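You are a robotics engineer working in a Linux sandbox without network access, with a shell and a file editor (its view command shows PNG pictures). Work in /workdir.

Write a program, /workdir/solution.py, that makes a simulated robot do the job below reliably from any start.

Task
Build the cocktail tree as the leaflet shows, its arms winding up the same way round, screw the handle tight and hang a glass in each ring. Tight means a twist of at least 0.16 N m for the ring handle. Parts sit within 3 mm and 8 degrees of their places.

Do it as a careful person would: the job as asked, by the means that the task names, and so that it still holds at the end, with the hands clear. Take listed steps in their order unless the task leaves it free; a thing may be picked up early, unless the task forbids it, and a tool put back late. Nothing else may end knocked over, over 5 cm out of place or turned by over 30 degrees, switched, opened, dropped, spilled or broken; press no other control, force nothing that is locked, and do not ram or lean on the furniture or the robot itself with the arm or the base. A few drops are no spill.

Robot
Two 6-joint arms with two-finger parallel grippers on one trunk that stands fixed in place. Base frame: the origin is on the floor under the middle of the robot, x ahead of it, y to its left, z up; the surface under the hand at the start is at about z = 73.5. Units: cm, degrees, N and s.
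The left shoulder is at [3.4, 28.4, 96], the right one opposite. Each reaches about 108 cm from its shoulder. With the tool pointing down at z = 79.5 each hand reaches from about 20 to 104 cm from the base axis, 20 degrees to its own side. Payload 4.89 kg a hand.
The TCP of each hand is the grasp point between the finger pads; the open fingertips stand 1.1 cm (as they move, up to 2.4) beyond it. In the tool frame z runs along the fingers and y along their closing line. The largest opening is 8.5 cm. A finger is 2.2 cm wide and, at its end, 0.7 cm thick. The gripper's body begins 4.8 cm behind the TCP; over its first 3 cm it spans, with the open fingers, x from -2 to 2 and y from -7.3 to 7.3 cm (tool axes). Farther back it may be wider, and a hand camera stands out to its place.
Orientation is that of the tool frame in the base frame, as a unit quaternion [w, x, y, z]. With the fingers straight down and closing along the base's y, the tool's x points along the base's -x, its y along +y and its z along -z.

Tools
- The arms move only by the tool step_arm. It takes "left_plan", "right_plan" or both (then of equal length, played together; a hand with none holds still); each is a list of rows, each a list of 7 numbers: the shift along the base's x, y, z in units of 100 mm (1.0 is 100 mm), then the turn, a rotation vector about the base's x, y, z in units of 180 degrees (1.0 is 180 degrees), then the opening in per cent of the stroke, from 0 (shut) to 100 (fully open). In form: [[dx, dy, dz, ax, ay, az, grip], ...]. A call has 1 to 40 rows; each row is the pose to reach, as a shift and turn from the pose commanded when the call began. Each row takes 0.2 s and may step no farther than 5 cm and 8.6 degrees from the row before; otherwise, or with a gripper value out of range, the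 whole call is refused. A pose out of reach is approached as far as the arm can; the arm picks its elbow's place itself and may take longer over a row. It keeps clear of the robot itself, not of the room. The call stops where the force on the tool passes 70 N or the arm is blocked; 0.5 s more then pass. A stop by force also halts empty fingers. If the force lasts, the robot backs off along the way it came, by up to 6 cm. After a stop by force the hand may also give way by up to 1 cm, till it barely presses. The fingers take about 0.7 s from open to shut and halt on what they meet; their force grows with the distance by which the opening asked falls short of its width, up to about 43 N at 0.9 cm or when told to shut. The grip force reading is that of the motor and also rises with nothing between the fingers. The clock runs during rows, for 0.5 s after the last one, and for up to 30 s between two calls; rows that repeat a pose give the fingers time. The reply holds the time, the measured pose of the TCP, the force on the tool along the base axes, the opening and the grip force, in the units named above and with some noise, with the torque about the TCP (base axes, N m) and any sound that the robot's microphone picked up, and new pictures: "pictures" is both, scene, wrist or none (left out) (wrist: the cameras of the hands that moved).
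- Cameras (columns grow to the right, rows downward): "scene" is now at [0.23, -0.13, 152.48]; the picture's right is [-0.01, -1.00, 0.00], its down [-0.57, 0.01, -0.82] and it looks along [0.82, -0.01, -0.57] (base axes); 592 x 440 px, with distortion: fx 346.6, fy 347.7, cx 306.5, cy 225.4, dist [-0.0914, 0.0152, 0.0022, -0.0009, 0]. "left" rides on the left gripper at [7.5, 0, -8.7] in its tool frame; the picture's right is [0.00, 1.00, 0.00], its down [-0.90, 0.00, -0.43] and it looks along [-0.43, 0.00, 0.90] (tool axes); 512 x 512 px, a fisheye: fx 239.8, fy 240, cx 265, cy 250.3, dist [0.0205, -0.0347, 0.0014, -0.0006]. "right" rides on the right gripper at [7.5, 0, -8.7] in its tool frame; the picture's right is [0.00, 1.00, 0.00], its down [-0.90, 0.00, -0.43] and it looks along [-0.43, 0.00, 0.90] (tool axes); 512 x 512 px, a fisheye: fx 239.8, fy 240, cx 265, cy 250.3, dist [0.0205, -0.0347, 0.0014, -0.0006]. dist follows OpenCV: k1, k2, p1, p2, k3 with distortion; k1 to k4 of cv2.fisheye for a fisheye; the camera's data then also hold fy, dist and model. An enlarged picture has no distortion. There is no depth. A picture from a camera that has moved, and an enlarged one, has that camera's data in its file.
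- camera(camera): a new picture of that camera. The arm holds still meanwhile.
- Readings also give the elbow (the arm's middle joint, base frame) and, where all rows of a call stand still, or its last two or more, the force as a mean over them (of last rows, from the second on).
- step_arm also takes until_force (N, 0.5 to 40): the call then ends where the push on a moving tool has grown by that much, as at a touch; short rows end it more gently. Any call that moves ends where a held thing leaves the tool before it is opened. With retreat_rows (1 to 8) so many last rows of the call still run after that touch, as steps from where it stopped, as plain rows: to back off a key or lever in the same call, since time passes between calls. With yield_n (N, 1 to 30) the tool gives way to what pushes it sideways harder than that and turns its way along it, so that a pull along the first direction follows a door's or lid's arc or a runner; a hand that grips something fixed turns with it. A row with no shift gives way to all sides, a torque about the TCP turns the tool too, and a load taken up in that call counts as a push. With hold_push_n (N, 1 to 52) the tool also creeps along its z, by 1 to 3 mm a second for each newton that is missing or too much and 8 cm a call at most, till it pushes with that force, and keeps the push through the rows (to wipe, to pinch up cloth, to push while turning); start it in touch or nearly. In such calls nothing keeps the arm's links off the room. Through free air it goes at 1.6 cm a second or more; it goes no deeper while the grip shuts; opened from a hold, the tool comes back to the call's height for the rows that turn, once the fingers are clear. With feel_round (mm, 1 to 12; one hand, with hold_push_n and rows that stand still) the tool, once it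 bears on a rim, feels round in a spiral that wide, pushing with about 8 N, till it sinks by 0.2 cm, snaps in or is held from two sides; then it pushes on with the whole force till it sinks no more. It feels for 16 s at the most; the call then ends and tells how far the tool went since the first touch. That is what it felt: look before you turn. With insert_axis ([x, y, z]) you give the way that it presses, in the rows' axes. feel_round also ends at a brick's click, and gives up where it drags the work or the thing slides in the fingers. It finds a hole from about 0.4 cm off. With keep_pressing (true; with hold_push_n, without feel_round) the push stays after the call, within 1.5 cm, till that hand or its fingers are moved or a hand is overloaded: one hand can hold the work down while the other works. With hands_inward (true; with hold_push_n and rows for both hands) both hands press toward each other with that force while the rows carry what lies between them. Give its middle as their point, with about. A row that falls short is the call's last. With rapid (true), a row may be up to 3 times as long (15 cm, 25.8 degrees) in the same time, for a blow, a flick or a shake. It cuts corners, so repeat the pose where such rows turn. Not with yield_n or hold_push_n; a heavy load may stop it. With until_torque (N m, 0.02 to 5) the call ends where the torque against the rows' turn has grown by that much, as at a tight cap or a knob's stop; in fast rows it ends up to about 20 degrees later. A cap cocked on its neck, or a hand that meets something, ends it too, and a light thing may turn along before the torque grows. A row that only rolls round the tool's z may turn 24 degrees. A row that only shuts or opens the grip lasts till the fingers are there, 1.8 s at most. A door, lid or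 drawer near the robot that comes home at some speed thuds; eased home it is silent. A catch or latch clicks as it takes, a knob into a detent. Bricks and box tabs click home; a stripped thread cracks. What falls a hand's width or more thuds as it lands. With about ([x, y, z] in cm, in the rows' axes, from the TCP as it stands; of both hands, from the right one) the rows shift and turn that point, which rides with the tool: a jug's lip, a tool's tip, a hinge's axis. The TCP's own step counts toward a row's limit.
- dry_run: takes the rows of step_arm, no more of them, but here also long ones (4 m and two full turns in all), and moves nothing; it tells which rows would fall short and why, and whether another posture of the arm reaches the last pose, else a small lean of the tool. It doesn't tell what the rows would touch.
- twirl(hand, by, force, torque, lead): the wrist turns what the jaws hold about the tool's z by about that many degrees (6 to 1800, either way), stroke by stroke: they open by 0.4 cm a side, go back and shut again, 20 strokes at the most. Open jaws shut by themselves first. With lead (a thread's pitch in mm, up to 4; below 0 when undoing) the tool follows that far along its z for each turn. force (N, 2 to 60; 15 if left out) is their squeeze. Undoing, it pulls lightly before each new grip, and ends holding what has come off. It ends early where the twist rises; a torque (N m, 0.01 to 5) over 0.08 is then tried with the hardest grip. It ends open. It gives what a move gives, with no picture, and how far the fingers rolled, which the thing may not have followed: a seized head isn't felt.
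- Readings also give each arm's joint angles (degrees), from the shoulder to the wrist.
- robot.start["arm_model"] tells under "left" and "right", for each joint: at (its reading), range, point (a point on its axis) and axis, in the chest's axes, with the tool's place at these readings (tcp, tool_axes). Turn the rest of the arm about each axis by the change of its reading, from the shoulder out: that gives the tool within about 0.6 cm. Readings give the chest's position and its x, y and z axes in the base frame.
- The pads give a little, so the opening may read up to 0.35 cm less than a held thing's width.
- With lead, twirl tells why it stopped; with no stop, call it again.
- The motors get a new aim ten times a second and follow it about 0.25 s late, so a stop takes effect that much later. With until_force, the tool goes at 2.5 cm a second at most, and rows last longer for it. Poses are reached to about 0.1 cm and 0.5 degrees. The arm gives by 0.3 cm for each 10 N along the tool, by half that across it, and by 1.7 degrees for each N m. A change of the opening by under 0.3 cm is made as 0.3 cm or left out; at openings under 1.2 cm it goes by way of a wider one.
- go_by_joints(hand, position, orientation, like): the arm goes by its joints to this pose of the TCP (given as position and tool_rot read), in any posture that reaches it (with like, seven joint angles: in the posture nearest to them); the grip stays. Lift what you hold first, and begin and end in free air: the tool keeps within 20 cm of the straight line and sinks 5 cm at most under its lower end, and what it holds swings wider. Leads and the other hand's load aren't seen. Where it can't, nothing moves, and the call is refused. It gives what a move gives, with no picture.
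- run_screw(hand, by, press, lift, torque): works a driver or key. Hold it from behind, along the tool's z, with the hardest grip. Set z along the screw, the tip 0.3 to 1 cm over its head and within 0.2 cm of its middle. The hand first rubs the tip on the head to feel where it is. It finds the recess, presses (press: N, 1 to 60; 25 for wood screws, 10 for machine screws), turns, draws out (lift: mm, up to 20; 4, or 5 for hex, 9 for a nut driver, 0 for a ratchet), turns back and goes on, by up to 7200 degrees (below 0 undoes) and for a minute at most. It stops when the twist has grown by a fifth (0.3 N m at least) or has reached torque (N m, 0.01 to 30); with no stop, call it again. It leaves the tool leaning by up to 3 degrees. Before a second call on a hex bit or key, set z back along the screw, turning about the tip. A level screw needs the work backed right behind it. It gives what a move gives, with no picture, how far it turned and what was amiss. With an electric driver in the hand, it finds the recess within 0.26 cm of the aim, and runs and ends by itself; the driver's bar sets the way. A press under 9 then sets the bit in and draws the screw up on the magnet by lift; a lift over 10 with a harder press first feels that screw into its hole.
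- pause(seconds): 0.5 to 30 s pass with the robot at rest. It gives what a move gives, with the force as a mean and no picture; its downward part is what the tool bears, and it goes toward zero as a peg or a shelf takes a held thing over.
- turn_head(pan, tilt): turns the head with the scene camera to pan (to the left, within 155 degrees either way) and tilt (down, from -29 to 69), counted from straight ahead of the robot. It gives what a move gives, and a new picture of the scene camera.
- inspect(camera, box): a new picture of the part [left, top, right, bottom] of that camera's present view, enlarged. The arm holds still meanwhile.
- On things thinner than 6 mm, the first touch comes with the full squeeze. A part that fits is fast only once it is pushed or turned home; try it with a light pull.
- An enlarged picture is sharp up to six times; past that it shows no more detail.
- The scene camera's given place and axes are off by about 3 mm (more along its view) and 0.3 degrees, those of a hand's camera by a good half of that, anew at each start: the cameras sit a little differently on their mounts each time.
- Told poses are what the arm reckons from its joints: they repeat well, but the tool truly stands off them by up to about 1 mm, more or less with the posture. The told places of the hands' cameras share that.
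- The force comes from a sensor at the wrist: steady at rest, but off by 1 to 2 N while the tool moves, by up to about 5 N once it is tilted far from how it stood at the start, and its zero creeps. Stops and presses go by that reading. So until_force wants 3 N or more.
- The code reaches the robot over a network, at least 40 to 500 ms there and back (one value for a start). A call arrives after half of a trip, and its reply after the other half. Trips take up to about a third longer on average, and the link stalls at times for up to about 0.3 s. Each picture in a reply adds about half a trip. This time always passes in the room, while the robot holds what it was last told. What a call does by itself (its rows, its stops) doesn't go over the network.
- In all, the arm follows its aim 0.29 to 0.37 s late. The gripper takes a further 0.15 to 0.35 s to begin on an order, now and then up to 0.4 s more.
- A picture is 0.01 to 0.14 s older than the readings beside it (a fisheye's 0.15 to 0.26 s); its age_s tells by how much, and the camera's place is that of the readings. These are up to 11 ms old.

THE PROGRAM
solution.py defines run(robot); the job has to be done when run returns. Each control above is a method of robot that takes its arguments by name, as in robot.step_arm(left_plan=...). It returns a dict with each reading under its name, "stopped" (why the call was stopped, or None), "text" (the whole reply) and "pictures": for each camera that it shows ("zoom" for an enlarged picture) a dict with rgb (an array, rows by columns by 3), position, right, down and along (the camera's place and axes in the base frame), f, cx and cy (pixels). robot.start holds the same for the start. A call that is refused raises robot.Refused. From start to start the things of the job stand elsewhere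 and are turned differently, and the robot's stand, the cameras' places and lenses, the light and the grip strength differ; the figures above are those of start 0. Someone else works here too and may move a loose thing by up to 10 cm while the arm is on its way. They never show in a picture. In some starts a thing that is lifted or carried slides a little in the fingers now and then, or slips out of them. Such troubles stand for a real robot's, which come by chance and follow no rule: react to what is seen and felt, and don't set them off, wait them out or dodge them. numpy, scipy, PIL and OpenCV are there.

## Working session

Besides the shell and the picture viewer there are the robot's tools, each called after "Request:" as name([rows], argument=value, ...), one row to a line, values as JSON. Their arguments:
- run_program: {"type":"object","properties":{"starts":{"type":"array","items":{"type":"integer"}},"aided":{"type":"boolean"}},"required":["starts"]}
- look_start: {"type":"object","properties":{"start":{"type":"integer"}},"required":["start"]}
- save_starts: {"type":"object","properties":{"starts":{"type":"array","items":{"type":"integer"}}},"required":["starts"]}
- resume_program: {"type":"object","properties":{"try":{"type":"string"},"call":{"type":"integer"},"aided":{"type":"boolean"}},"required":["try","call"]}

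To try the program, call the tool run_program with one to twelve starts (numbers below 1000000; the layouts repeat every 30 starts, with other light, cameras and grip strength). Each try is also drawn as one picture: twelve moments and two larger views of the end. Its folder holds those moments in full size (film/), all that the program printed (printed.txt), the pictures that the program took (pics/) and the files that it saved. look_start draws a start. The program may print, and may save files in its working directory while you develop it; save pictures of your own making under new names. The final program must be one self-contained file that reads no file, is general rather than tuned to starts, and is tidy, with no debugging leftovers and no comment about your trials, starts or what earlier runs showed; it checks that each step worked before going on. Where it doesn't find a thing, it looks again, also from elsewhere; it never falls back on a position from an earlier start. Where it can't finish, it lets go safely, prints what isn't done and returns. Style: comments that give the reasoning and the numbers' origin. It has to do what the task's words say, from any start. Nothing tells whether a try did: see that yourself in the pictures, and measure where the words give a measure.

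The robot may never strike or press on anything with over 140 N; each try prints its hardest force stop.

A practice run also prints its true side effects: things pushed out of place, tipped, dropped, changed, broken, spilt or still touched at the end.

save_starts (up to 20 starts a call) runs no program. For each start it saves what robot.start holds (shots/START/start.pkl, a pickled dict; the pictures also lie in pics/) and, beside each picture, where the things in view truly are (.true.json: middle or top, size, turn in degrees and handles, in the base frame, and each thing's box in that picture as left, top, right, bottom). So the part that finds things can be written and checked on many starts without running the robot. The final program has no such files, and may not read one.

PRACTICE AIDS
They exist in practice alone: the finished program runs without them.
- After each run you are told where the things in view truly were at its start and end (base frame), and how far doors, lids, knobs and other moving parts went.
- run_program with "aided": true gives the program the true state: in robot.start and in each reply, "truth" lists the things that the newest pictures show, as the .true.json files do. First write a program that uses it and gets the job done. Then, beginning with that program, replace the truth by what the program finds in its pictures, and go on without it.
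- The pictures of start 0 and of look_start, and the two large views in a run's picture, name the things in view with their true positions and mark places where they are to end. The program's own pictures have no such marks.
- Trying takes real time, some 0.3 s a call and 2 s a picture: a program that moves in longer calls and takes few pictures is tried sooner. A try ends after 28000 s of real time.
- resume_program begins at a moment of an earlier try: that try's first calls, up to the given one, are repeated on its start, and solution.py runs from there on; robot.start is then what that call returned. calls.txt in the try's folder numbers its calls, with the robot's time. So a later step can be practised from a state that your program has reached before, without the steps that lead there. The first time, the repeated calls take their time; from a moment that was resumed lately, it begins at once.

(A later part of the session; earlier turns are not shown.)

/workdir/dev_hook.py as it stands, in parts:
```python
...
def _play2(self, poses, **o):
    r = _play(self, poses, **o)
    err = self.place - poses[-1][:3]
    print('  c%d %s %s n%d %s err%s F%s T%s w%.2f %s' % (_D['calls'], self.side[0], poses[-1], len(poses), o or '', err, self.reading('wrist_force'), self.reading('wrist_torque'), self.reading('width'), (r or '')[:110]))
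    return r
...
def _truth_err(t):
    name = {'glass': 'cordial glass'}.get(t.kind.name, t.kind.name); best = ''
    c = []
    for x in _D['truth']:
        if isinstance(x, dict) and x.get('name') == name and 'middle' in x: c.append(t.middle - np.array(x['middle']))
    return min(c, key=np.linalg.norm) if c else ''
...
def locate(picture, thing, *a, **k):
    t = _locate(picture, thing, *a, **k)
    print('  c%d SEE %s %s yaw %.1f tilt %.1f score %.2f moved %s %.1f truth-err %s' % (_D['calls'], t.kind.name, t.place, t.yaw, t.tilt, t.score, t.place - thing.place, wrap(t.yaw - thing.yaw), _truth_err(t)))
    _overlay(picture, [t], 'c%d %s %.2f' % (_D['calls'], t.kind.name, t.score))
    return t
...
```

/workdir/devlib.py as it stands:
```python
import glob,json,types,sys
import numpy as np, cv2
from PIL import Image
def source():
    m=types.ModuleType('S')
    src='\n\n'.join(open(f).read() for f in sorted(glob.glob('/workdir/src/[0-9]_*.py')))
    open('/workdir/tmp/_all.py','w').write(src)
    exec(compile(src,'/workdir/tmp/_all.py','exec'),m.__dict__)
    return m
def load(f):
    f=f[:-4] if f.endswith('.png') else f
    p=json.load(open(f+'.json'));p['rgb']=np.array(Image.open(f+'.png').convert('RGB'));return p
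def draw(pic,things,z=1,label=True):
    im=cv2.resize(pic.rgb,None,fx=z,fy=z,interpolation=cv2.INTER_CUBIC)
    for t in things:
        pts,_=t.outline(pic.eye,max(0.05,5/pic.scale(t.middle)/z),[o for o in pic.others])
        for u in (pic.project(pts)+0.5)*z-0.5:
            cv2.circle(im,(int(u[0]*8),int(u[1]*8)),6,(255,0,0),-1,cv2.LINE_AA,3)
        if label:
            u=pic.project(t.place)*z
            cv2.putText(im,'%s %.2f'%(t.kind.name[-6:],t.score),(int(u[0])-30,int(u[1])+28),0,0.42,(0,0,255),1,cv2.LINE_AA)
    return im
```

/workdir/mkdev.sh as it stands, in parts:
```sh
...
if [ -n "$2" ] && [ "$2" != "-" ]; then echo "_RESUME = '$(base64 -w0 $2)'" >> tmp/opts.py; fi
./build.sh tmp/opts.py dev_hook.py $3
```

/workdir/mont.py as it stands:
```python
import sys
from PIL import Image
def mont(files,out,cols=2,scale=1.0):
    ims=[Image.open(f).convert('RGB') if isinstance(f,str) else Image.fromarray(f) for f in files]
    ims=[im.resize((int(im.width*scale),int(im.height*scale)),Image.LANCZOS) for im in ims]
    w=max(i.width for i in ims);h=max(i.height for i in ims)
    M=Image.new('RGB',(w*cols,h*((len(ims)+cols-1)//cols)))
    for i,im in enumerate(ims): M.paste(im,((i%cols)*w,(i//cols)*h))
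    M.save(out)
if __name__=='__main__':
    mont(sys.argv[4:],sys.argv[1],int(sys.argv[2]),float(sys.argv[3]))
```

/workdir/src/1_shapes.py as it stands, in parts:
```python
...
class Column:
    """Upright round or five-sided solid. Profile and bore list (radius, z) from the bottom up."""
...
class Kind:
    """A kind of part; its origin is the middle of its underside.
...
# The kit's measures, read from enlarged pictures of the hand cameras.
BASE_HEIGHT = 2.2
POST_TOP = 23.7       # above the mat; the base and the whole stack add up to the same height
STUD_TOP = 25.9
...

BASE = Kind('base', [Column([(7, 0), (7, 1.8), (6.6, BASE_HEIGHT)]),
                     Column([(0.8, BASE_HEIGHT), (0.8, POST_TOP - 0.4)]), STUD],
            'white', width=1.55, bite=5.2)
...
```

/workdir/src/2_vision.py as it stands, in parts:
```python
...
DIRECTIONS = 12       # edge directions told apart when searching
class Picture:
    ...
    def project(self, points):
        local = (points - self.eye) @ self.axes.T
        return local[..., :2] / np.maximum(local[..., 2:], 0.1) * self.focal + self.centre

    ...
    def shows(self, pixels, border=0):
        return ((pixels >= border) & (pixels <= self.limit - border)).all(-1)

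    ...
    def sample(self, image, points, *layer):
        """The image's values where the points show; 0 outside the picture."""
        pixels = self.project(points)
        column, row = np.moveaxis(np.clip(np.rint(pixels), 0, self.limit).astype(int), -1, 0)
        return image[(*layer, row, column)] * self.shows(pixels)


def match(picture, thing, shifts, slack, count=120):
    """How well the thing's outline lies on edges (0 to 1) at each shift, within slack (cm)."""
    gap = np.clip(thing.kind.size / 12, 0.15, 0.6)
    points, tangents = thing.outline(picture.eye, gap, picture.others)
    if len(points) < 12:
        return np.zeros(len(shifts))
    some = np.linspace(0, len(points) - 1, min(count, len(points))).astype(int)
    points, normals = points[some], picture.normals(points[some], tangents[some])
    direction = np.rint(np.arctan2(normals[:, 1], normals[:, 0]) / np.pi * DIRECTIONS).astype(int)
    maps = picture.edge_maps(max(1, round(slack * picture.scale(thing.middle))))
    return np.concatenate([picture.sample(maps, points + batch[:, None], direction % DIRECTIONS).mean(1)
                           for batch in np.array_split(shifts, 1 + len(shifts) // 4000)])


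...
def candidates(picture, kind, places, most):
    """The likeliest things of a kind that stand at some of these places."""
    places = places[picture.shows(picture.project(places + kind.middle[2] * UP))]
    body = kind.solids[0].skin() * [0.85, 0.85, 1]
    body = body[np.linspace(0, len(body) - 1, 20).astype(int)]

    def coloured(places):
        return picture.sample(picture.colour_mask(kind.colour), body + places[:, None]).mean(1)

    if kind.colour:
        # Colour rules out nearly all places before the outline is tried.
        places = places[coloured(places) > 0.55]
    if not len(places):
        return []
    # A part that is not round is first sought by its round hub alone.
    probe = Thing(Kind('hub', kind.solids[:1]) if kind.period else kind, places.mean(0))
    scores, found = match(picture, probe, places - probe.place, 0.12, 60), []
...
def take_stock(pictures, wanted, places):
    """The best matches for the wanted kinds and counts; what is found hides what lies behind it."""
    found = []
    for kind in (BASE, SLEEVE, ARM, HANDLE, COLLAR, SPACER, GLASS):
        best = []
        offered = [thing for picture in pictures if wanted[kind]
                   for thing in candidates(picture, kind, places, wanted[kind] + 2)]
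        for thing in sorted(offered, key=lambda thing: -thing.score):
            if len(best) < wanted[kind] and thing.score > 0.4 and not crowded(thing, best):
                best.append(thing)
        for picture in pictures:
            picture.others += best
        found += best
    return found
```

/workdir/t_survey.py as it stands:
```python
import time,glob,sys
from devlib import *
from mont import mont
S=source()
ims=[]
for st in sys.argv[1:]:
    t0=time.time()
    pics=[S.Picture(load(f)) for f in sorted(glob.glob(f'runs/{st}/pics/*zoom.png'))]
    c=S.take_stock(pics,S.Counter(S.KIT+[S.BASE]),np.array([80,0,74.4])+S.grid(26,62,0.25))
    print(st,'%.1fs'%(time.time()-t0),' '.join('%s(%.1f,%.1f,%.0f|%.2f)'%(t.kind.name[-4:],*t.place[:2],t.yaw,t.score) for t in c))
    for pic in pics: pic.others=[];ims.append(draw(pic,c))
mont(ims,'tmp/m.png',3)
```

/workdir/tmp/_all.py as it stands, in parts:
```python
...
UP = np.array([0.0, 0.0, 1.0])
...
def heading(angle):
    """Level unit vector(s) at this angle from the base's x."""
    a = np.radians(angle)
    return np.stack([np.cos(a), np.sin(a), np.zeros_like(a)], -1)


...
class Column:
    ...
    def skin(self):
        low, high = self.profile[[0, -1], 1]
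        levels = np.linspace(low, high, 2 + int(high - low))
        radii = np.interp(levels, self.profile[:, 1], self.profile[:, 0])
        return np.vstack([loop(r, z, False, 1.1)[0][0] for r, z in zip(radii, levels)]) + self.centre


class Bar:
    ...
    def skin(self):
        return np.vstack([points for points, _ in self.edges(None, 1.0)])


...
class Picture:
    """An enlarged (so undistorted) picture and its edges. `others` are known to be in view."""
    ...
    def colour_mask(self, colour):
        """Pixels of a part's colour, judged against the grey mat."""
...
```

```bash
cd /workdir && cut -c1-260 runs/010_start0/printed.txt | head -95; ls runs/010_start0; tail -22 runs/010_start0/calls.txt | cut -c1-400 | head -4; python3 mont.py tmp/m.png 6 0.62 runs/010_start0/ov_*.jpg
```

```text
STEP 1 get_bearings   [call 0, clock 0, real 0]
  c1 l [ 48.  56. 104.  -0.   0.] n12  err[-0.04  0.05  0.02] F[ 0.2  0.  -0.1] T[-0.02  0.02  0.01] w8.52 
  c2 r [ 48. -56. 104.   0.   0.] n10  err[-0.03 -0.03  0.04] F[ 0.6 -0.8 -0.6] T[ 0.11  0.1  -0.03] w8.52 
  c7 STOCK 7.8s bas(88.7,8.8|0.52) sle(91.4,-4.9|0.70) arm(88.6,37.3|0.64) arm(79.5,37.3|0.63) arm(91.7,22.3|0.61) arm(82.6,22.3|0.60) arm(73.6,22.3|0.60) han(70.4,43.3|0.67) col(100.0,47.0|0.41) spa(83.8,-11.0|0.65) spa(83.8,-4.4|0.65) spa(76.8,-11.0|0.65) sp
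STEP 2 calibrate left  [call 7, clock 7, real 17]
  c8 l [ 75.37  -3.58  81.86 -33.29  10.  ] n16  err[ 0.01 -0.06 -0.05] F[ 0.4 -0.1  0.7] T[0.04 0.07 0.03] w8.52 
  c9 SEE short spacer [75.9  -3.82 74.18] yaw -0.0 tilt 0.0 score 0.88 moved [-0.81  0.61  0.18] 0.0 truth-err 
  c10 l [ 72.9   -1.96  80.48 -33.29  35.  ] n4  err[-0.02  0.04  0.07] F[ 0.5 -1.8  0.4] T[0.25 0.07 0.15] w8.52 
  c11 SEE short spacer [75.95 -3.96 74.1 ] yaw -0.0 tilt 0.0 score 0.93 moved [ 0.05 -0.14 -0.08] -0.0 truth-err 
  c12 l [76.63 -4.74 82.03 56.71  0.  ] n14  err[ 0.03 -0.01  0.04] F[-0.4 -0.6 -0.4] T[ 0.05 -0.05  0.  ] w8.52 
  c13 SEE short spacer [75.81 -4.01 74.15] yaw -0.0 tilt 0.0 score 0.87 moved [-0.14 -0.05  0.06] 0.0 truth-err 
  c14 l [ 75.17   1.07  79.39 106.71 -52.  ] n11  err[-0.03  0.04 -0.  ] F[-0.1 -2.6 -0.2] T[ 0.18 -0.06  0.17] w8.52 
  c15 SEE short spacer [75.95 -4.17 74.23] yaw -0.0 tilt 0.0 score 0.93 moved [ 0.14 -0.16  0.08] -0.0 truth-err 
  c17 l [  76.89   -4.13   82.03 -123.29    0.  ] n37  err[ 0.02 -0.03  0.02] F[-0.5 -0.1 -0.2] T[-0.01 -0.08  0.  ] w8.52 
  c18 SEE short spacer [75.93 -3.86 74.1 ] yaw -0.0 tilt 0.0 score 0.88 moved [-0.02  0.31 -0.13] 0.0 truth-err 
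  c19 l [  71.06   -5.05   79.39 -173.29  -52.  ] n11  err[ 0.02 -0.01 -0.01] F[ 1.9 -2.3  0.6] T[0.26 0.23 0.35] w8.52 
  c20 SEE short spacer [76.12 -3.91 74.31] yaw -0.0 tilt 0.0 score 0.94 moved [ 0.19 -0.05  0.21] -0.0 truth-err 
  c22 l [ 48.  56. 104.  -0.   0.] n26  err[ 0.02 -0.01  0.08] F[ 0.2 -0.3 -0.1] T[ 0.03  0.   -0.02] w8.52 
  mount [-0.09 -0.02 -0.23] mat 74.36 head [-0.82  0.52  0.36]
STEP 3 calibrate right  [call 22, clock 48, real 54]
  c23 r [72.03 -6.16 80.87 28.58 35.  ] n17  err[-0.1   0.04 -0.04] F[-0.4 -0.6 -0.9] T[ 0.08 -0.15 -0.01] w8.52 
  c24 SEE short spacer [76.02 -3.79 74.45] yaw 0.0 tilt 0.0 score 0.88 moved [0.12 0.12 0.09] 0.0 truth-err 
  c25 r [74.63 -4.75 82.21 28.58 10.  ] n7  err[0.09 0.09 0.02] F[ 0.1 -0.4  0.3] T[0.06 0.02 0.01] w8.52 
  c26 SEE short spacer [75.93 -3.83 74.36] yaw 0.0 tilt 0.0 score 0.90 moved [-0.08 -0.03 -0.09] 0.0 truth-err 
  c27 r [ 75.74  -3.74  82.37 -61.42   0.  ] n13  err[-0.04 -0.06 -0.08] F[-0.7 -0.6 -0.5] T[ 0.06 -0.1  -0.01] w8.52 
  c28 SEE short spacer [76.02 -3.97 74.33] yaw 0.0 tilt 0.0 score 0.93 moved [ 0.08 -0.15 -0.03] -0.0 truth-err 
  c30 r [ 76.15  -4.09  82.37 118.58   0.  ] n26  err[-0.02 -0.06 -0.02] F[ 0.5 -0.2 -0.8] T[0.03 0.07 0.  ] w8.52 
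  c31 SEE short spacer [75.79 -3.88 74.39] yaw 0.0 tilt 0.0 score 0.91 moved [-0.23  0.09  0.06] 0.0 truth-err 
  c32 r [ 70.31  -2.68  79.68 168.58 -52.  ] n11  err[-0.07 -0.07  0.03] F[ 1.3 -0.8  0. ] T[0.05 0.09 0.04] w8.52 
  c33 SEE short spacer [75.89 -3.97 74.33] yaw 0.0 tilt 0.0 score 0.97 moved [ 0.1  -0.1  -0.06] 0.0 truth-err 
  c35 r [ 48. -56. 104.   0.   0.] n28  err[-0.01  0.01 -0.02] F[-0.1  0.3 -0.3] T[-0.04  0.   -0.01] w8.52 
  mount [ 0.1  -0.06 -0.1 ] mat 74.46 head [-0.82  0.51  0.46]
STEP 4 draw_base_near   [call 35, clock 77, real 81]
  c37 l [  89.1     9.72  105.22 -162.    -52.  ] n25  err[ 0.01  0.06 -0.01] F[ 1.2 -1.9 -0.1] T[0.2  0.11 0.3 ] w3.79 
  c38 SEE post [87.38  9.04 74.46] yaw -17.9 tilt 0.0 score 0.64 moved [-0.52 -0.29  0.  ] -17.9 truth-err 
  c39 l [  86.38    8.32  105.22 -143.94  -52.  ] n3  err[0.06 0.03 0.01] F[ 2.1 -1.3  0.1] T[0.16 0.22 0.3 ] w3.79 
  c40 l [  86.38    8.32  103.22 -143.94  -52.  ] n1  err[-0.01  0.    0.01] F[ 1.5 -1.5 -0.1] T[0.17 0.14 0.32] w3.79 
  c41 l [  86.38    8.32   97.52 -143.94  -52.  ] n8 {'until_force': 4.0} err[ 0.    0.05 -0.04] F[ 2.  -1.6 -0.1] T[0.18 0.18 0.36] w3.79 
  c42 l [  86.38    8.32   97.52 -143.94  -52.  ] n2  err[ 0.04 -0.07 -0.05] F[ 2.9 -2.  -0.1] T[0.09 0.16 0.22] w1.56 
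  c43 l [  82.29    9.94   98.47 -143.93  -51.82] n10  err[ 0.06  0.01 -0.13] F[  2.   -1.9 -13.6] T[0.09 0.27 0.33] w1.56 
  c44 l [  82.29    9.94   96.97 -143.93  -51.82] n2 {'until_force': 7} err[-0.05  0.01  0.51] F[  2.3  -0.3 -10.7] T[0.08 0.12 0.32] w1.56 stopped in row 2 (left hand): the force on the tool changed by as much as was asked; the commanded pose now li
  c45 l [  82.24    9.95   97.48 -143.94  -52.16] n2  err[ 0.   -0.01  0.01] F[ 1.6 -1.5 -0.5] T[0.2  0.13 0.31] w3.72 
  c46 l [  76.38    5.68  103.64 -143.94  -52.16] n4  err[-0.02 -0.01  0.03] F[ 1.9 -1.3 -0.6] T[0.19 0.15 0.32] w3.72 
  c47 l [ 48.  56. 104.  -0.   0.] n22  err[-0.02 -0.05 -0.01] F[ 0.6 -0.8  0.2] T[0.09 0.06 0.01] w3.72 
STEP 5 thread long sleeve  [call 47, clock 103, real 111]
  c50 STOCK 6.2s sle(90.6,-4.4|0.71) arm(87.8,37.9|0.62) arm(78.7,37.8|0.61) arm(90.9,22.8|0.61) arm(81.8,22.8|0.60) arm(72.8,22.8|0.60) han(69.6,43.8|0.67) col(90.5,-11.0|0.72) spa(82.9,-3.9|0.66) spa(83.0,-10.5|0.66) spa(75.9,-3.9|0.65) spa(70.3,-5.3|0.64) g
  c51 r [ 89.54  -3.93  86.77 156.   -52.  ] n27  err[ 0.09 -0.06  0.03] F[ 0.1  0.1 -0.4] T[-0.06 -0.03 -0.03] w5.45 
  c52 SEE long sleeve [90.31 -4.41 74.46] yaw 0.0 tilt 0.0 score 0.97 moved [-0.29 -0.01  0.  ] -0.0 truth-err 
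  c53 r [ 89.25  -3.94  84.77 156.   -52.  ] n1  err[-0.03 -0.01  0.02] F[1.5 0.8 0.6] T[-0.05  0.19 -0.15] w5.45 
  c54 r [ 89.25  -3.94  81.87 156.   -52.  ] n4 {'until_force': 4.0} err[ 0.03 -0.   -0.05] F[1.5 0.4 1.1] T[-0.01  0.25 -0.1 ] w5.45 
  c55 r [ 89.25  -3.94  81.87 156.   -52.  ] n2  err[-0.06  0.01 -0.03] F[ 2.  -0.1  2. ] T[ 0.01  0.18 -0.04] w3.07 
  c56 r [ 89.25  -3.94  86.77 156.   -52.  ] n2  err[ 0.01 -0.02 -0.1 ] F[ 0.5  0.5 -2. ] T[-0.13 -0.11 -0.1 ] w3.07 
  c57 r [ 85.    10.41 108.44 168.06 -52.1 ] n15  err[ 0.    0.06 -0.07] F[ 1.  -0.4 -1.5] T[ 0.   -0.06  0.01] w3.07 
  c58 SEE long sleeve [ 86.33  10.32 101.04] yaw 12.0 tilt 0.8 score 0.88 moved [0.09 0.15 0.03] -0.0 truth-err 
  c59 SEE post [83.18 10.77 74.46] yaw -162.1 tilt 0.0 score 0.79 moved [-0.18  0.01  0.  ] -0.2 truth-err 
  c60 r [ 81.96  10.95 108.39 168.06 -52.1 ] n4  err[ 0.02  0.04 -0.04] F[ 1.3 -0.7 -1.2] T[0.04 0.05 0.04] w3.07 
  c61 r [ 81.96  10.95  83.49 168.06 -52.1 ] n32 {'until_force': 7} err[ 0.   -0.01  0.99] F[ 0.6 -0.6  0.6] T[0.   0.1  0.04] w3.07 stopped in row 32 (right hand): the force on the tool changed by as much as was asked; the commanded pose now 
  c62 r [ 81.96  10.95 108.39 168.06 -52.1 ] n10  err[ 0.02 -0.02 -0.  ] F[ 1.  -0.3 -1.1] T[0.01 0.   0.  ] w3.07 
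  c63 r [ 84.8   10.35 108.39 168.06 -52.1 ] n10  err[ 0.01  0.04 -0.03] F[ 1.  -0.1 -0.5] T[-0.02  0.07  0.01] w3.07 
  c64 SEE long sleeve [ 86.06  10.28 101.01] yaw 12.1 tilt 0.6 score 0.86 moved [ 0.08  0.07 -0.01] 0.0 truth-err 
  c65 SEE post [83.19 10.79 74.46] yaw -162.3 tilt 0.0 score 0.77 moved [0.01 0.02 0.  ] -0.2 truth-err 
  c66 r [ 81.94  10.99 108.39 168.06 -52.1 ] n4  err[-0.06 -0.01  0.1 ] F[ 0.7 -0.1 -1.6] T[-0.04 -0.09 -0.03] w3.07 
  c67 r [ 81.94  10.99  83.49 168.06 -52.1 ] n32 {'until_force': 7} err[ 0.   -0.01  1.01] F[ 0.7 -0.1 -0.5] T[-0.05 -0.03 -0.03] w3.07 stopped in row 32 (right hand): the force on the tool changed by as much as was asked; the commanded pose now 
  c68 r [ 81.94  10.99 108.39 168.06 -52.1 ] n10  err[0.02 0.   0.08] F[ 0.4 -0.8 -0.8] T[ 0.03 -0.01  0.07] w3.07 
  c69 r [ 84.77  10.39 108.39 168.06 -52.1 ] n10  err[-0.   -0.01 -0.  ] F[ 1.2  0.  -1.8] T[-0.05 -0.04 -0.02] w3.07 
  c70 SEE long sleeve [ 86.05  10.29 101.05] yaw 12.4 tilt 0.5 score 0.86 moved [ 0.03  0.11 -0.  ] -0.0 truth-err 
  c71 SEE post [83.17 10.79 74.46] yaw -162.3 tilt 0.0 score 0.74 moved [-0.02 -0.    0.  ] 0.0 truth-err 
  c72 r [ 81.91  10.96 108.39 168.06 -52.1 ] n4  err[-0.02  0.05 -0.05] F[ 1.1  0.5 -0.5] T[-0.04  0.08 -0.08] w3.07 
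  c73 r [ 81.91  10.96  83.49 168.06 -52.1 ] n32 {'until_force': 7} err[0.03 0.02 1.01] F[1.  1.  0.7] T[-0.1   0.11 -0.11] w3.07 stopped in row 32 (right hand): the force on the tool changed by as much as was asked; the commanded pose now 
  c74 r [ 81.91  10.96 108.39 168.06 -52.1 ] n10  err[ 0.01 -0.02 -0.05] F[ 0.4  1.1 -1.2] T[-0.13 -0.06 -0.17] w3.07 
Traceback (most recent call last):
  File "solution.py", line 1189, in run
    try: _run(_Proxy(robot))
         ~~~~^^^^^^^^^^^^^^^
  File "solution.py", line 1093, in run
    Job(robot).build()
    ~~~~~~~~~~~~~~~~^^
  File "solution.py", line 1089, in build
    self.attempt(self.thread, part)
    ~~~~~~~~~~~~^^^^^^^^^^^^^^^^^^^
  File "solution.py", line 1169, in _attempt2
    r = _attempt(self, step, *a)
  File "solution.py", line 1081, in attempt
    step(*arguments)
    ~~~~^^^^^^^^^^^^
  File "solution.py", line 1075, in thread
    raise Setback(f'the {kind.name} does not go down the post')
<run_path>.Setback: the long sleeve does not go down the post
END calls 74 clock 179 real 261
calls.txt
ck_007.pkl
ck_022.pkl
ck_035.pkl
ck_047.pkl
film
film.png
ov_009.jpg
ov_011.jpg
ov_013.jpg
ov_015.jpg
ov_018.jpg
ov_020.jpg
ov_024.jpg
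ov_026.jpg
ov_028.jpg
ov_031.jpg
ov_033.jpg
ov_038.jpg
ov_052.jpg
ov_058.jpg
ov_059.jpg
ov_064.jpg
ov_065.jpg
ov_070.jpg
ov_071.jpg
pics
printed.txt
solution.py
53 117.9 s step_arm
54 120.7 s step_arm
55 122.4 s step_arm
56 123.5 s step_arm
```

View /workdir/tmp/m.png

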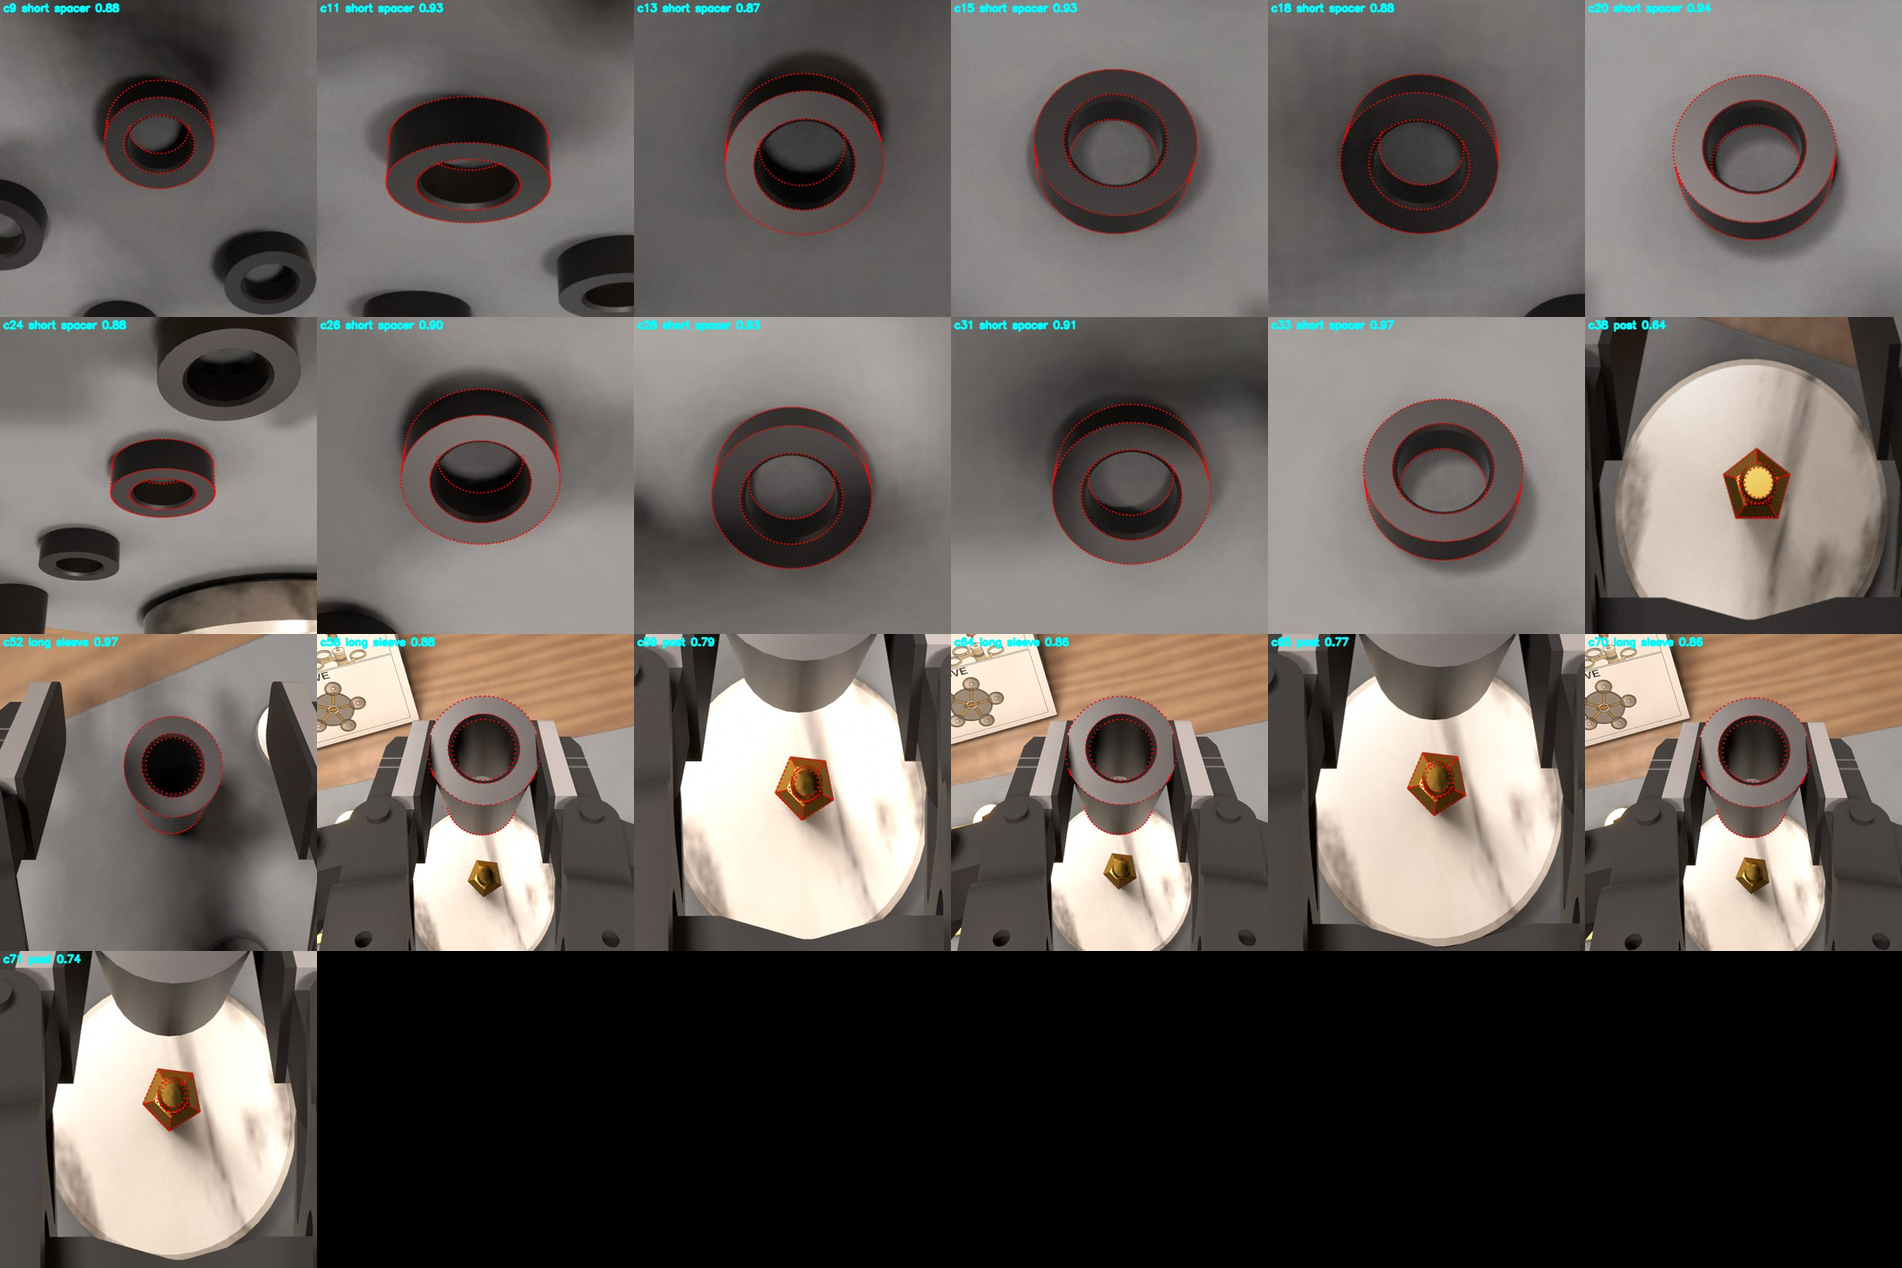

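```bash
cd /workdir && cat > tmp/x.py <<'EOF'
def run(robot):
    print(robot.start['text'])
    r=robot.step_arm(right_plan=[[0,0,-0.01*k,0,0,0,0] for k in range(1,10)],until_force=7);print(r['text'])
    r=robot.step_arm(right_plan=[[0,0,-0.02,0,0,0,0]]*3);print(r['right_position'],r['right_wrist_force'])
    r=robot.step_arm(right_plan=[[0,0,-0.02,0,0,0,0]]*3);print(r['right_position'],r['right_wrist_force'])
    r=robot.step_arm(right_plan=[[0,0,0,0,0,0,60]]*3,pictures='both');print(r['right_position'],r['right_wrist_force'])
    print([t for t in r['truth'] if 'sleeve' in t['name']] if isinstance(r['truth'],list) else r['truth'])
    robot.inspect(camera='scene',box=[220,120,340,210])
EOF
cp tmp/x.py solution.py
```

```text
(no output)
```

Request:
resume_program(try="010_start0", call=61, aided=true)

```text
start 0: the program ran to its end; ended at 147 s after 5 calls; force stops 0; side effects: none; picture: runs/011_start0/film.png
truly, at the start (base frame, cm): long sleeve middle [90.3, -4.5, 78.1], turned -90.0 degrees; ring arm middle [90.8, 27.2, 75.4], turned 90.0 degrees; cordial glass middle [90.8, -18.0, 79.4], turned -90.0 degrees; short spacer middle [82.8, -4.0, 74.9], turned -90.0 degrees; ring arm middle [81.8, 27.2, 75.4], turned 90.0 degrees; cordial glass middle [90.8, -28.0, 79.4], turned -90.0 degrees; short spacer middle [75.8, -4.0, 74.9], turned -90.0 degrees; ring arm middle [72.8, 27.2, 75.4], turned 90.0 degrees; cordial glass middle [81.3, -18.5, 79.4], turned -90.0 degrees; short spacer middle [75.8, -10.5, 74.9], turned -90.0 degrees; ring arm middle [87.8, 42.2, 75.4], turned 90.0 degrees; cordial glass middle [81.3, -28.5, 79.4], turned -90.0 degrees; short spacer middle [82.8, -10.5, 74.9], turned -90.0 degrees; ring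 arm middle [78.8, 42.2, 75.4], turned 90.0 degrees; cordial glass middle [72.3, -23.0, 79.4], turned -90.0 degrees; top collar middle [90.3, -11.0, 74.8], turned -90.0 degrees
truly, at the end (base frame, cm): long sleeve middle [83.2, 10.8, 80.8], turned -80.0 degrees; ring arm middle [90.8, 27.2, 75.4], turned 90.0 degrees; cordial glass middle [90.8, -18.0, 79.4], turned -90.0 degrees; short spacer middle [82.8, -4.0, 74.9], turned -90.0 degrees; ring arm middle [81.8, 27.2, 75.4], turned 90.0 degrees; cordial glass middle [90.8, -28.0, 79.4], turned -90.0 degrees; short spacer middle [75.8, -4.0, 74.9], turned -90.0 degrees; ring arm middle [72.8, 27.2, 75.4], turned 90.0 degrees; cordial glass middle [81.3, -18.5, 79.4], turned -90.0 degrees; short spacer middle [70.3, -5.3, 74.9], turned -91.0 degrees; ring arm middle [87.8, 42.2, 75.4], turned 90.0 degrees; cordial glass middle [81.3, -28.5, 79.4], turned -90.0 degrees; short spacer middle [82.8, -10.5, 74.9], turned -90.0 degrees; ring arm middle [78.8, 42.2, 75.4], turned 90.0 degrees; cordial glass middle [72.3, -23.0, 79.4], turned -90.0 degrees; top collar middle [90.3, -11.0, 74.8], turned -90.0 degrees
clock: 140.0
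left_position: [47.99, 56.0, 103.98]
left_tool_rot: [0.001, 0.001, 1.0, 0.001]
left_wrist_force: [-0.3, 0.5, -0.2]
left_wrist_torque: [-0.07, -0.05, -0.01]
left_width: 3.72
left_grasp_force: 0.2
left_joint angles: [-36.1, -7.8, 0.0, 112.5, 104.8, 90.0, -36.1]
left_elbow: [1.71, 38.0, 138.1]
right_position: [81.95, 10.96, 84.49]
right_tool_rot: [0.045, 0.893, -0.094, 0.438]
right_wrist_force: [0.6, -0.6, 0.6]
right_wrist_torque: [0.0, 0.1, 0.04]
right_width: 3.07
right_grasp_force: 43.1
right_joint angles: [35.3, 65.8, 0.0, 56.1, 163.1, 125.4, -146.4]
right_elbow: [37.2, -19.1, 113.4]
right joints allow a turn about the tool's z of: [320.0, -20.0]
chest position: [-0.0, 0.0, 96.0]
chest axes: [[1.0, 0.0, 0.0], [0.0, 1.0, 0.0], [0.0, 0.0, 1.0]]
head pan, tilt: [-0.1, 42.0]
stopped in row 32 (right hand): the force on the tool changed by as much as was asked; the commanded pose now lies on the row's line, as far along as the tool got
clock: 141.8
left_position: [47.99, 56.0, 103.99]
left_tool_rot: [0.001, 0.001, 1.0, 0.001]
left_wrist_force: [-0.1, 0.3, -0.1]
left_wrist_torque: [-0.04, -0.02, -0.01]
left_width: 3.72
left_grasp_force: 0.1
left_joint angles: [-36.1, -7.8, 0.0, 112.5, 104.8, 90.0, -36.1]
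left_elbow: [1.71, 38.0, 138.1]
right_position: [81.94, 10.96, 84.49]
right_tool_rot: [0.045, 0.893, -0.094, 0.438]
right_wrist_force: [0.7, -0.5, 0.8]
right_wrist_torque: [0.0, 0.05, 0.05]
right_width: 3.07
right_grasp_force: 43.3
right_joint angles: [35.3, 65.8, 0.0, 56.1, 163.2, 125.4, -146.4]
right_elbow: [37.2, -18.99, 113.39]
right joints allow a turn about the tool's z of: [320.0, -20.0]
chest position: [-0.0, 0.0, 96.0]
chest axes: [[1.0, 0.0, 0.0], [0.0, 1.0, 0.0], [0.0, 0.0, 1.0]]
head pan, tilt: [-0.1, 42.0]
stopped in row 6 (right hand): the force on the tool changed by as much as was asked; the commanded pose now lies on the row's line, as far along as the tool got
[81.93, 10.96, 84.49] [0.7, -0.7, 3.9]
[81.92, 10.97, 84.49] [0.5, -0.8, 7.5]
[81.92, 10.96, 84.5] [0.6, -0.4, -0.1]
[{'name': 'long sleeve', 'centre': [83.2, 10.8, 80.8], 'size': [3.2, 3.0, 7.5], 'yaw': -80.0, 'tilt': 0, 'foot_top_z': [77.0, 84.5]}]
```

```bash
cd /workdir && python3 - <<'EOF'
s=open('src/1_shapes.py').read()
s=s.replace("BASE_HEIGHT = 2.2","BASE_HEIGHT = 2.65")
s=s.replace("POST_TOP = 23.7       # above the mat; the base and the whole stack add up to the same height","POST_TOP = 23.7       # above the mat; the threaded stud begins here")
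open('src/1_shapes.py','w').write(s)
s=open('dev_hook.py').read()
s=s.replace("(r or '')[:110]","(r or '').replace('the force on the tool changed by as much as was asked','FORCE').replace('the commanded pose now lies','')[:100]")
s=s.replace("'middle' in x","'centre' in x").replace("x['middle']","x['centre']")
s=s.replace("""    print('  c%d %s %s n%d %s err%s""","""    print('  c%d %s %s n%d %s e%s""")
open('dev_hook.py','w').write(s)
EOF
cat > t_dbg.py <<'EOF'
from devlib import *
from mont import mont
np.set_printoptions(precision=2,suppress=True,linewidth=170)
S=source();T=S.Thing
ims=[]
for f in sorted(glob.glob('runs/010_start0/pics/00[4-7]_zoom.png')):
    pic=S.Picture(load(f));m=np.stack([pic.colour_mask(c) for c in ('white','brass','dark')],2)
    ims+=[pic.rgb,(m*255).astype(np.uint8)]
mont(ims,'tmp/m.png',4,0.8)
for prof in ([(7,0),(7,2.25),(6.6,2.65)],[(7,0.2),(7,2.25),(6.6,2.65)],[(7,0.4),(7,2.25),(6.6,2.65)],[(7,0.6),(7,2.25),(6.6,2.65)],[(7,0.2),(7,2.35),(6.7,2.65)],[(7,0.2),(7,2.15),(6.5,2.65)]):
    K=S.Kind('b',[S.Column(prof)]+S.BASE.solids[1:]);out=[]
    for f,e in (('runs/006_start0/pics/008_zoom',0),('runs/006_start0/pics/013_zoom',0),('runs/010_start0/pics/038_zoom',0),('runs/009_start23/pics/006_zoom',0)):
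        pic=S.Picture(load(f));t=S.locate(pic,T(K,[87.4,9.05,74.4]),0.6,rise=0.3);out.append('%s %.2f'%(t.place,t.score))
    print(prof,*out)
EOF
python3 t_dbg.py
```

```text
Traceback (most recent call last):
  File "/workdir/t_dbg.py", line 13, in <module>
    pic=S.Picture(load(f));t=S.locate(pic,T(K,[87.4,9.05,74.4]),0.6,rise=0.3);out.append('%s %.2f'%(t.place,t.score))
                  ~~~~^^^
  File "/workdir/devlib.py", line 12, in load
    p=json.load(open(f+'.json'));p['rgb']=np.array(Image.open(f+'.png').convert('RGB'));return p
                ~~~~^^^^^^^^^^^
FileNotFoundError: [Errno 2] No such file or directory: 'runs/010_start0/pics/038_zoom.json'
```

View /workdir/tmp/m.png

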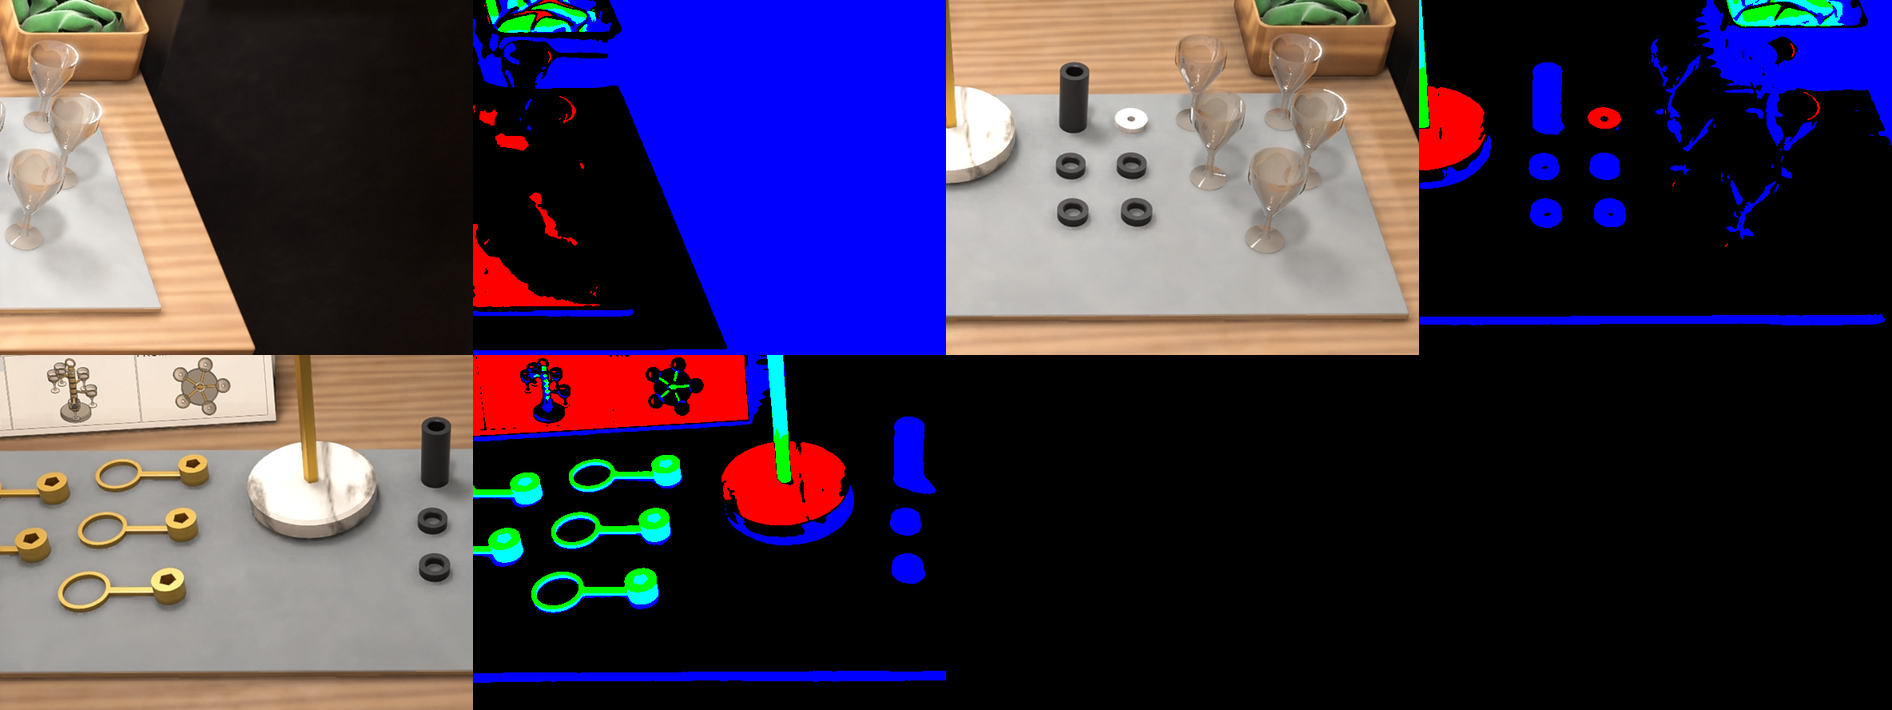

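```bash
cd /workdir && python3 - <<'EOF'
s=open('src/2_vision.py').read()
s=s.replace("""    body = kind.solids[0].skin() * [0.85, 0.85, 1]
    body = body[np.linspace(0, len(body) - 1, 20).astype(int)]

    def coloured(places):
        return picture.sample(picture.colour_mask(kind.colour), body + places[:, None]).mean(1)
""","""    radius, top = kind.solids[0].profile[-1]
    face = 0.8 * radius * heading(np.arange(0, 360, 30.0)) + UP * top

    def coloured(places):
        return picture.sample(picture.colour_mask(kind.colour), face + places[:, None]).mean(1)
""").replace("thing.score > 0.4 and","thing.score > 0.44 and")
open('src/2_vision.py','w').write(s)
EOF
ls runs/010_start0/pics | tr '\n' ' ' | cut -c1-700; sed -i "s#,('runs/010_start0/pics/038_zoom',0)##" t_dbg.py; python3 t_dbg.py; python3 t_survey.py 009_start5 009_start23
```

```text
000_left.json 000_left.png 000_right.json 000_right.png 000_scene.json 000_scene.png 004_scene.json 004_scene.png 005_zoom.json 005_zoom.png 006_zoom.json 006_zoom.png 007_zoom.json 007_zoom.png 008_zoom.json 008_zoom.png 011_zoom.json 011_zoom.png 013_zoom.json 013_zoom.png 016_zoom.json 016_zoom.png 018_zoom.json 018_zoom.png 022_zoom.json 022_zoom.png 025_zoom.json 025_zoom.png 031_zoom.json 031_zoom.png 033_zoom.json 033_zoom.png 036_zoom.json 036_zoom.png 040_zoom.json 040_zoom.png 042_zoom.json 042_zoom.png 049_zoom.json 049_zoom.png 062_zoom.json 062_zoom.png 063_zoom.json 063_zoom.png 064_zoom.json 064_zoom.png 067_zoom.json 067_zoom.png 074_zoom.json 074_zoom.png 075_zoom.json 075_z
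[(7, 0), (7, 2.25), (6.6, 2.65)] [87.36  9.1  74.22] 0.86 [87.42  9.1  74.13] 0.77 [86.85  8.5  74.1 ] 0.00
[(7, 0.2), (7, 2.25), (6.6, 2.65)] [87.36  9.1  74.22] 0.81 [87.41  9.11 74.14] 0.78 [86.85  8.5  74.1 ] 0.00
[(7, 0.4), (7, 2.25), (6.6, 2.65)] [87.38  9.09 74.2 ] 0.89 [87.42  9.1  74.13] 0.81 [86.85  8.5  74.1 ] 0.00
[(7, 0.6), (7, 2.25), (6.6, 2.65)] [87.35  9.1  74.23] 0.89 [87.41  9.12 74.15] 0.81 [86.85  8.5  74.1 ] 0.00
[(7, 0.2), (7, 2.35), (6.7, 2.65)] [87.56  9.02 73.93] 0.77 [87.52  8.92 73.86] 0.62 [86.85  8.5  74.1 ] 0.00
[(7, 0.2), (7, 2.15), (6.5, 2.65)] [87.18  9.16 74.53] 0.72 [87.41  9.18 74.33] 0.64 [86.85  8.5  74.1 ] 0.00
009_start5 7.1s base(86.5,9.0,0|0.49) eeve(89.3,-4.5,-0|0.70)  arm(87.1,37.2,89|0.62)  arm(78.2,37.3,89|0.61)  arm(90.0,22.3,89|0.61)  arm(72.2,22.4,89|0.59)  arm(81.1,22.4,89|0.54) ndle(69.3,43.3,89|0.66) llar(89.3,-10.9,0|0.73) acer(74.9,-10.4,-0|0.67) acer(81.9,-10.4,-0|0.66) acer(81.9,-3.9,-0|0.65) acer(75.0,-3.9,0|0.65) lass(89.8,-17.9,-0|0.57) lass(80.4,-18.4,0|0.55) lass(71.4,-22.8,0|0.55) lass(89.6,-27.8,-0|0.54) lass(80.3,-28.3,-0|0.51)
009_start23 6.6s base(87.3,9.2,0|0.49) eeve(90.3,-4.4,-0|0.72)  arm(88.0,37.8,89|0.63)  arm(79.0,37.8,89|0.63)  arm(90.9,22.7,89|0.62)  arm(72.9,22.8,89|0.61)  arm(81.9,22.7,89|0.52) ndle(70.0,43.8,90|0.69) llar(90.2,-10.8,0|0.72) acer(82.7,-10.3,0|0.70) acer(75.7,-10.3,0|0.69) acer(82.8,-3.9,-0|0.67) acer(75.8,-3.8,0|0.67) lass(90.8,-17.9,0|0.54) lass(81.3,-18.4,0|0.53) lass(90.6,-27.8,-0|0.53) lass(72.3,-22.9,0|0.52) lass(81.2,-28.4,0|0.49)
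```

```bash
cd /workdir && python3 - <<'EOF'
s=open('src/1_shapes.py').read()
s=s.replace("Column([(7, 0), (7, 1.8), (6.6, BASE_HEIGHT)])","Column([(7, 0.45), (7, 2.25), (6.6, BASE_HEIGHT)])")
open('src/1_shapes.py','w').write(s)
s=open('src/2_vision.py').read()
s=s.replace('''        """The image's values where the points show; 0 outside the picture."""
        pixels = self.project(points)
        column, row = np.moveaxis(np.clip(np.rint(pixels), 0, self.limit).astype(int), -1, 0)
        return image[(*layer, row, column)] * self.shows(pixels)
''','''        """The image's mean over each row of points, of which 40 % may fall outside at no cost."""
        pixels = self.project(points)
        column, row = np.moveaxis(np.clip(np.rint(pixels), 0, self.limit).astype(int), -1, 0)
        shown = self.shows(pixels)
        return (image[(*layer, row, column)] * shown).sum(1) / np.maximum(shown.sum(1), 0.6 * shown.shape[1])
''')
s=s.replace("direction % DIRECTIONS).mean(1)","direction % DIRECTIONS)").replace("face + places[:, None]).mean(1)","face + places[:, None])")
open('src/2_vision.py','w').write(s)
EOF
python3 -m cProfile -s cumtime t_survey.py 009_start5 009_start23 | grep -v "^ *[0-9/]* *0\.0[0-9]* *0.000 *0\.[01]" | head -40 | cut -c1-500
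```

```text
009_start5 8.3s base(86.5,9.0,0|0.66) eeve(89.3,-4.5,-0|0.70)  arm(72.2,22.4,89|0.62)  arm(87.1,37.2,89|0.62)  arm(78.2,37.3,89|0.61)  arm(90.0,22.3,89|0.61)  arm(81.1,22.4,89|0.60) ndle(69.3,43.3,89|0.66) llar(89.3,-10.9,0|0.73) acer(74.9,-10.4,-0|0.67) acer(81.9,-10.4,-0|0.66) acer(81.9,-3.9,-0|0.65) acer(75.0,-3.9,0|0.65) lass(89.8,-17.9,-0|0.57) lass(80.4,-18.4,0|0.55) lass(71.4,-22.8,0|0.55) lass(89.6,-27.8,-0|0.54) lass(80.3,-28.3,-0|0.51)
009_start23 7.7s base(87.3,9.2,0|0.68) eeve(90.3,-4.4,-0|0.72)  arm(72.9,22.7,89|0.63)  arm(88.0,37.8,89|0.63)  arm(79.0,37.8,89|0.63)  arm(90.9,22.7,89|0.62)  arm(81.9,22.7,89|0.61) ndle(70.0,43.8,90|0.69) llar(90.2,-10.8,0|0.72) acer(82.7,-10.3,0|0.70) acer(75.7,-10.3,0|0.69) acer(82.8,-3.9,-0|0.67) acer(75.8,-3.8,0|0.67) lass(90.8,-17.9,0|0.54) lass(81.3,-18.4,0|0.53) lass(90.6,-27.8,-0|0.53) lass(72.3,-22.9,0|0.52) lass(81.2,-28.4,0|0.49)
         6780909 function calls (6764822 primitive calls) in 17.530 seconds

   Ordered by: cumulative time

   ncalls  tottime  percall  cumtime  percall filename:lineno(function)
    417/1    0.003    0.000   17.530   17.530 {built-in method builtins.exec}
        1    0.003    0.003   17.530   17.530 t_survey.py:1(<module>)
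        2    0.001    0.000   15.807    7.903 _all.py:503(take_stock)
       42    0.079    0.002   15.805    0.376 _all.py:469(candidates)
     4053    0.230    0.000   10.401    0.003 _all.py:276(outline)
     2672    0.348    0.000   10.147    0.004 _all.py:370(match)
      320    0.024    0.000    8.286    0.026 _all.py:390(search)
    25097    1.222    0.000    6.720    0.000 _all.py:260(hides)
      160    0.183    0.001    3.748    0.023 _all.py:417(refine)
    11128    0.659    0.000    3.437    0.000 _all.py:102(contains)
     2884    0.480    0.000    2.853    0.001 _all.py:362(sample)
   212879    2.775    0.000    2.775    0.000 {method 'reduce' of 'numpy.ufunc' objects}
     7152    0.309    0.000    2.710    0.000 _all.py:87(edges)
    18371    1.071    0.000    2.212    0.000 _all.py:106(radius)
    27614    0.168    0.000    1.539    0.000 _all.py:72(loop)
    16122    1.516    0.000    1.516    0.000 _all.py:314(project)
      154    0.157    0.001    1.318    0.009 _all.py:475(coloured)
    44522    0.371    0.000    1.214    0.000 _all.py:61(line)
     6409    0.005    0.000    1.162    0.000 {method 'max' of 'numpy.ndarray' objects}
     6409    0.002    0.000    1.158    0.000 _methods.py:41(_amax)
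     7143    0.006    0.000    0.971    0.000 {method 'all' of 'numpy.ndarray' objects}
     9687    0.004    0.000    0.970    0.000 _methods.py:66(_all)
    85826    0.335    0.000    0.962    0.000 _all.py:31(heading)
       58    0.002    0.000    0.900    0.016 __init__.py:1(<module>)
        1    0.000    0.000    0.886    0.886 mont.py:3(mont)
        1    0.000    0.000    0.883    0.883 Image.py:2592(save)
        1    0.000    0.000    0.882    0.882 PngImagePlugin.py:1328(_save)
        1    0.000    0.000    0.882    0.882 ImageFile.py:644(_save)
        1    0.000    0.000    0.882    0.882 ImageFile.py:672(_encode_tile)
   153823    0.443    0.000    0.881    0.000 _linalg.py:2623(norm)
      109    0.879    0.008    0.879    0.008 {method 'encode' of 'ImagingEncoder' objects}
     4199    0.249    0.000    0.866    0.000 _all.py:322(shows)
    78324    0.222    0.000    0.683    0.000 _all.py:27(unit)
```

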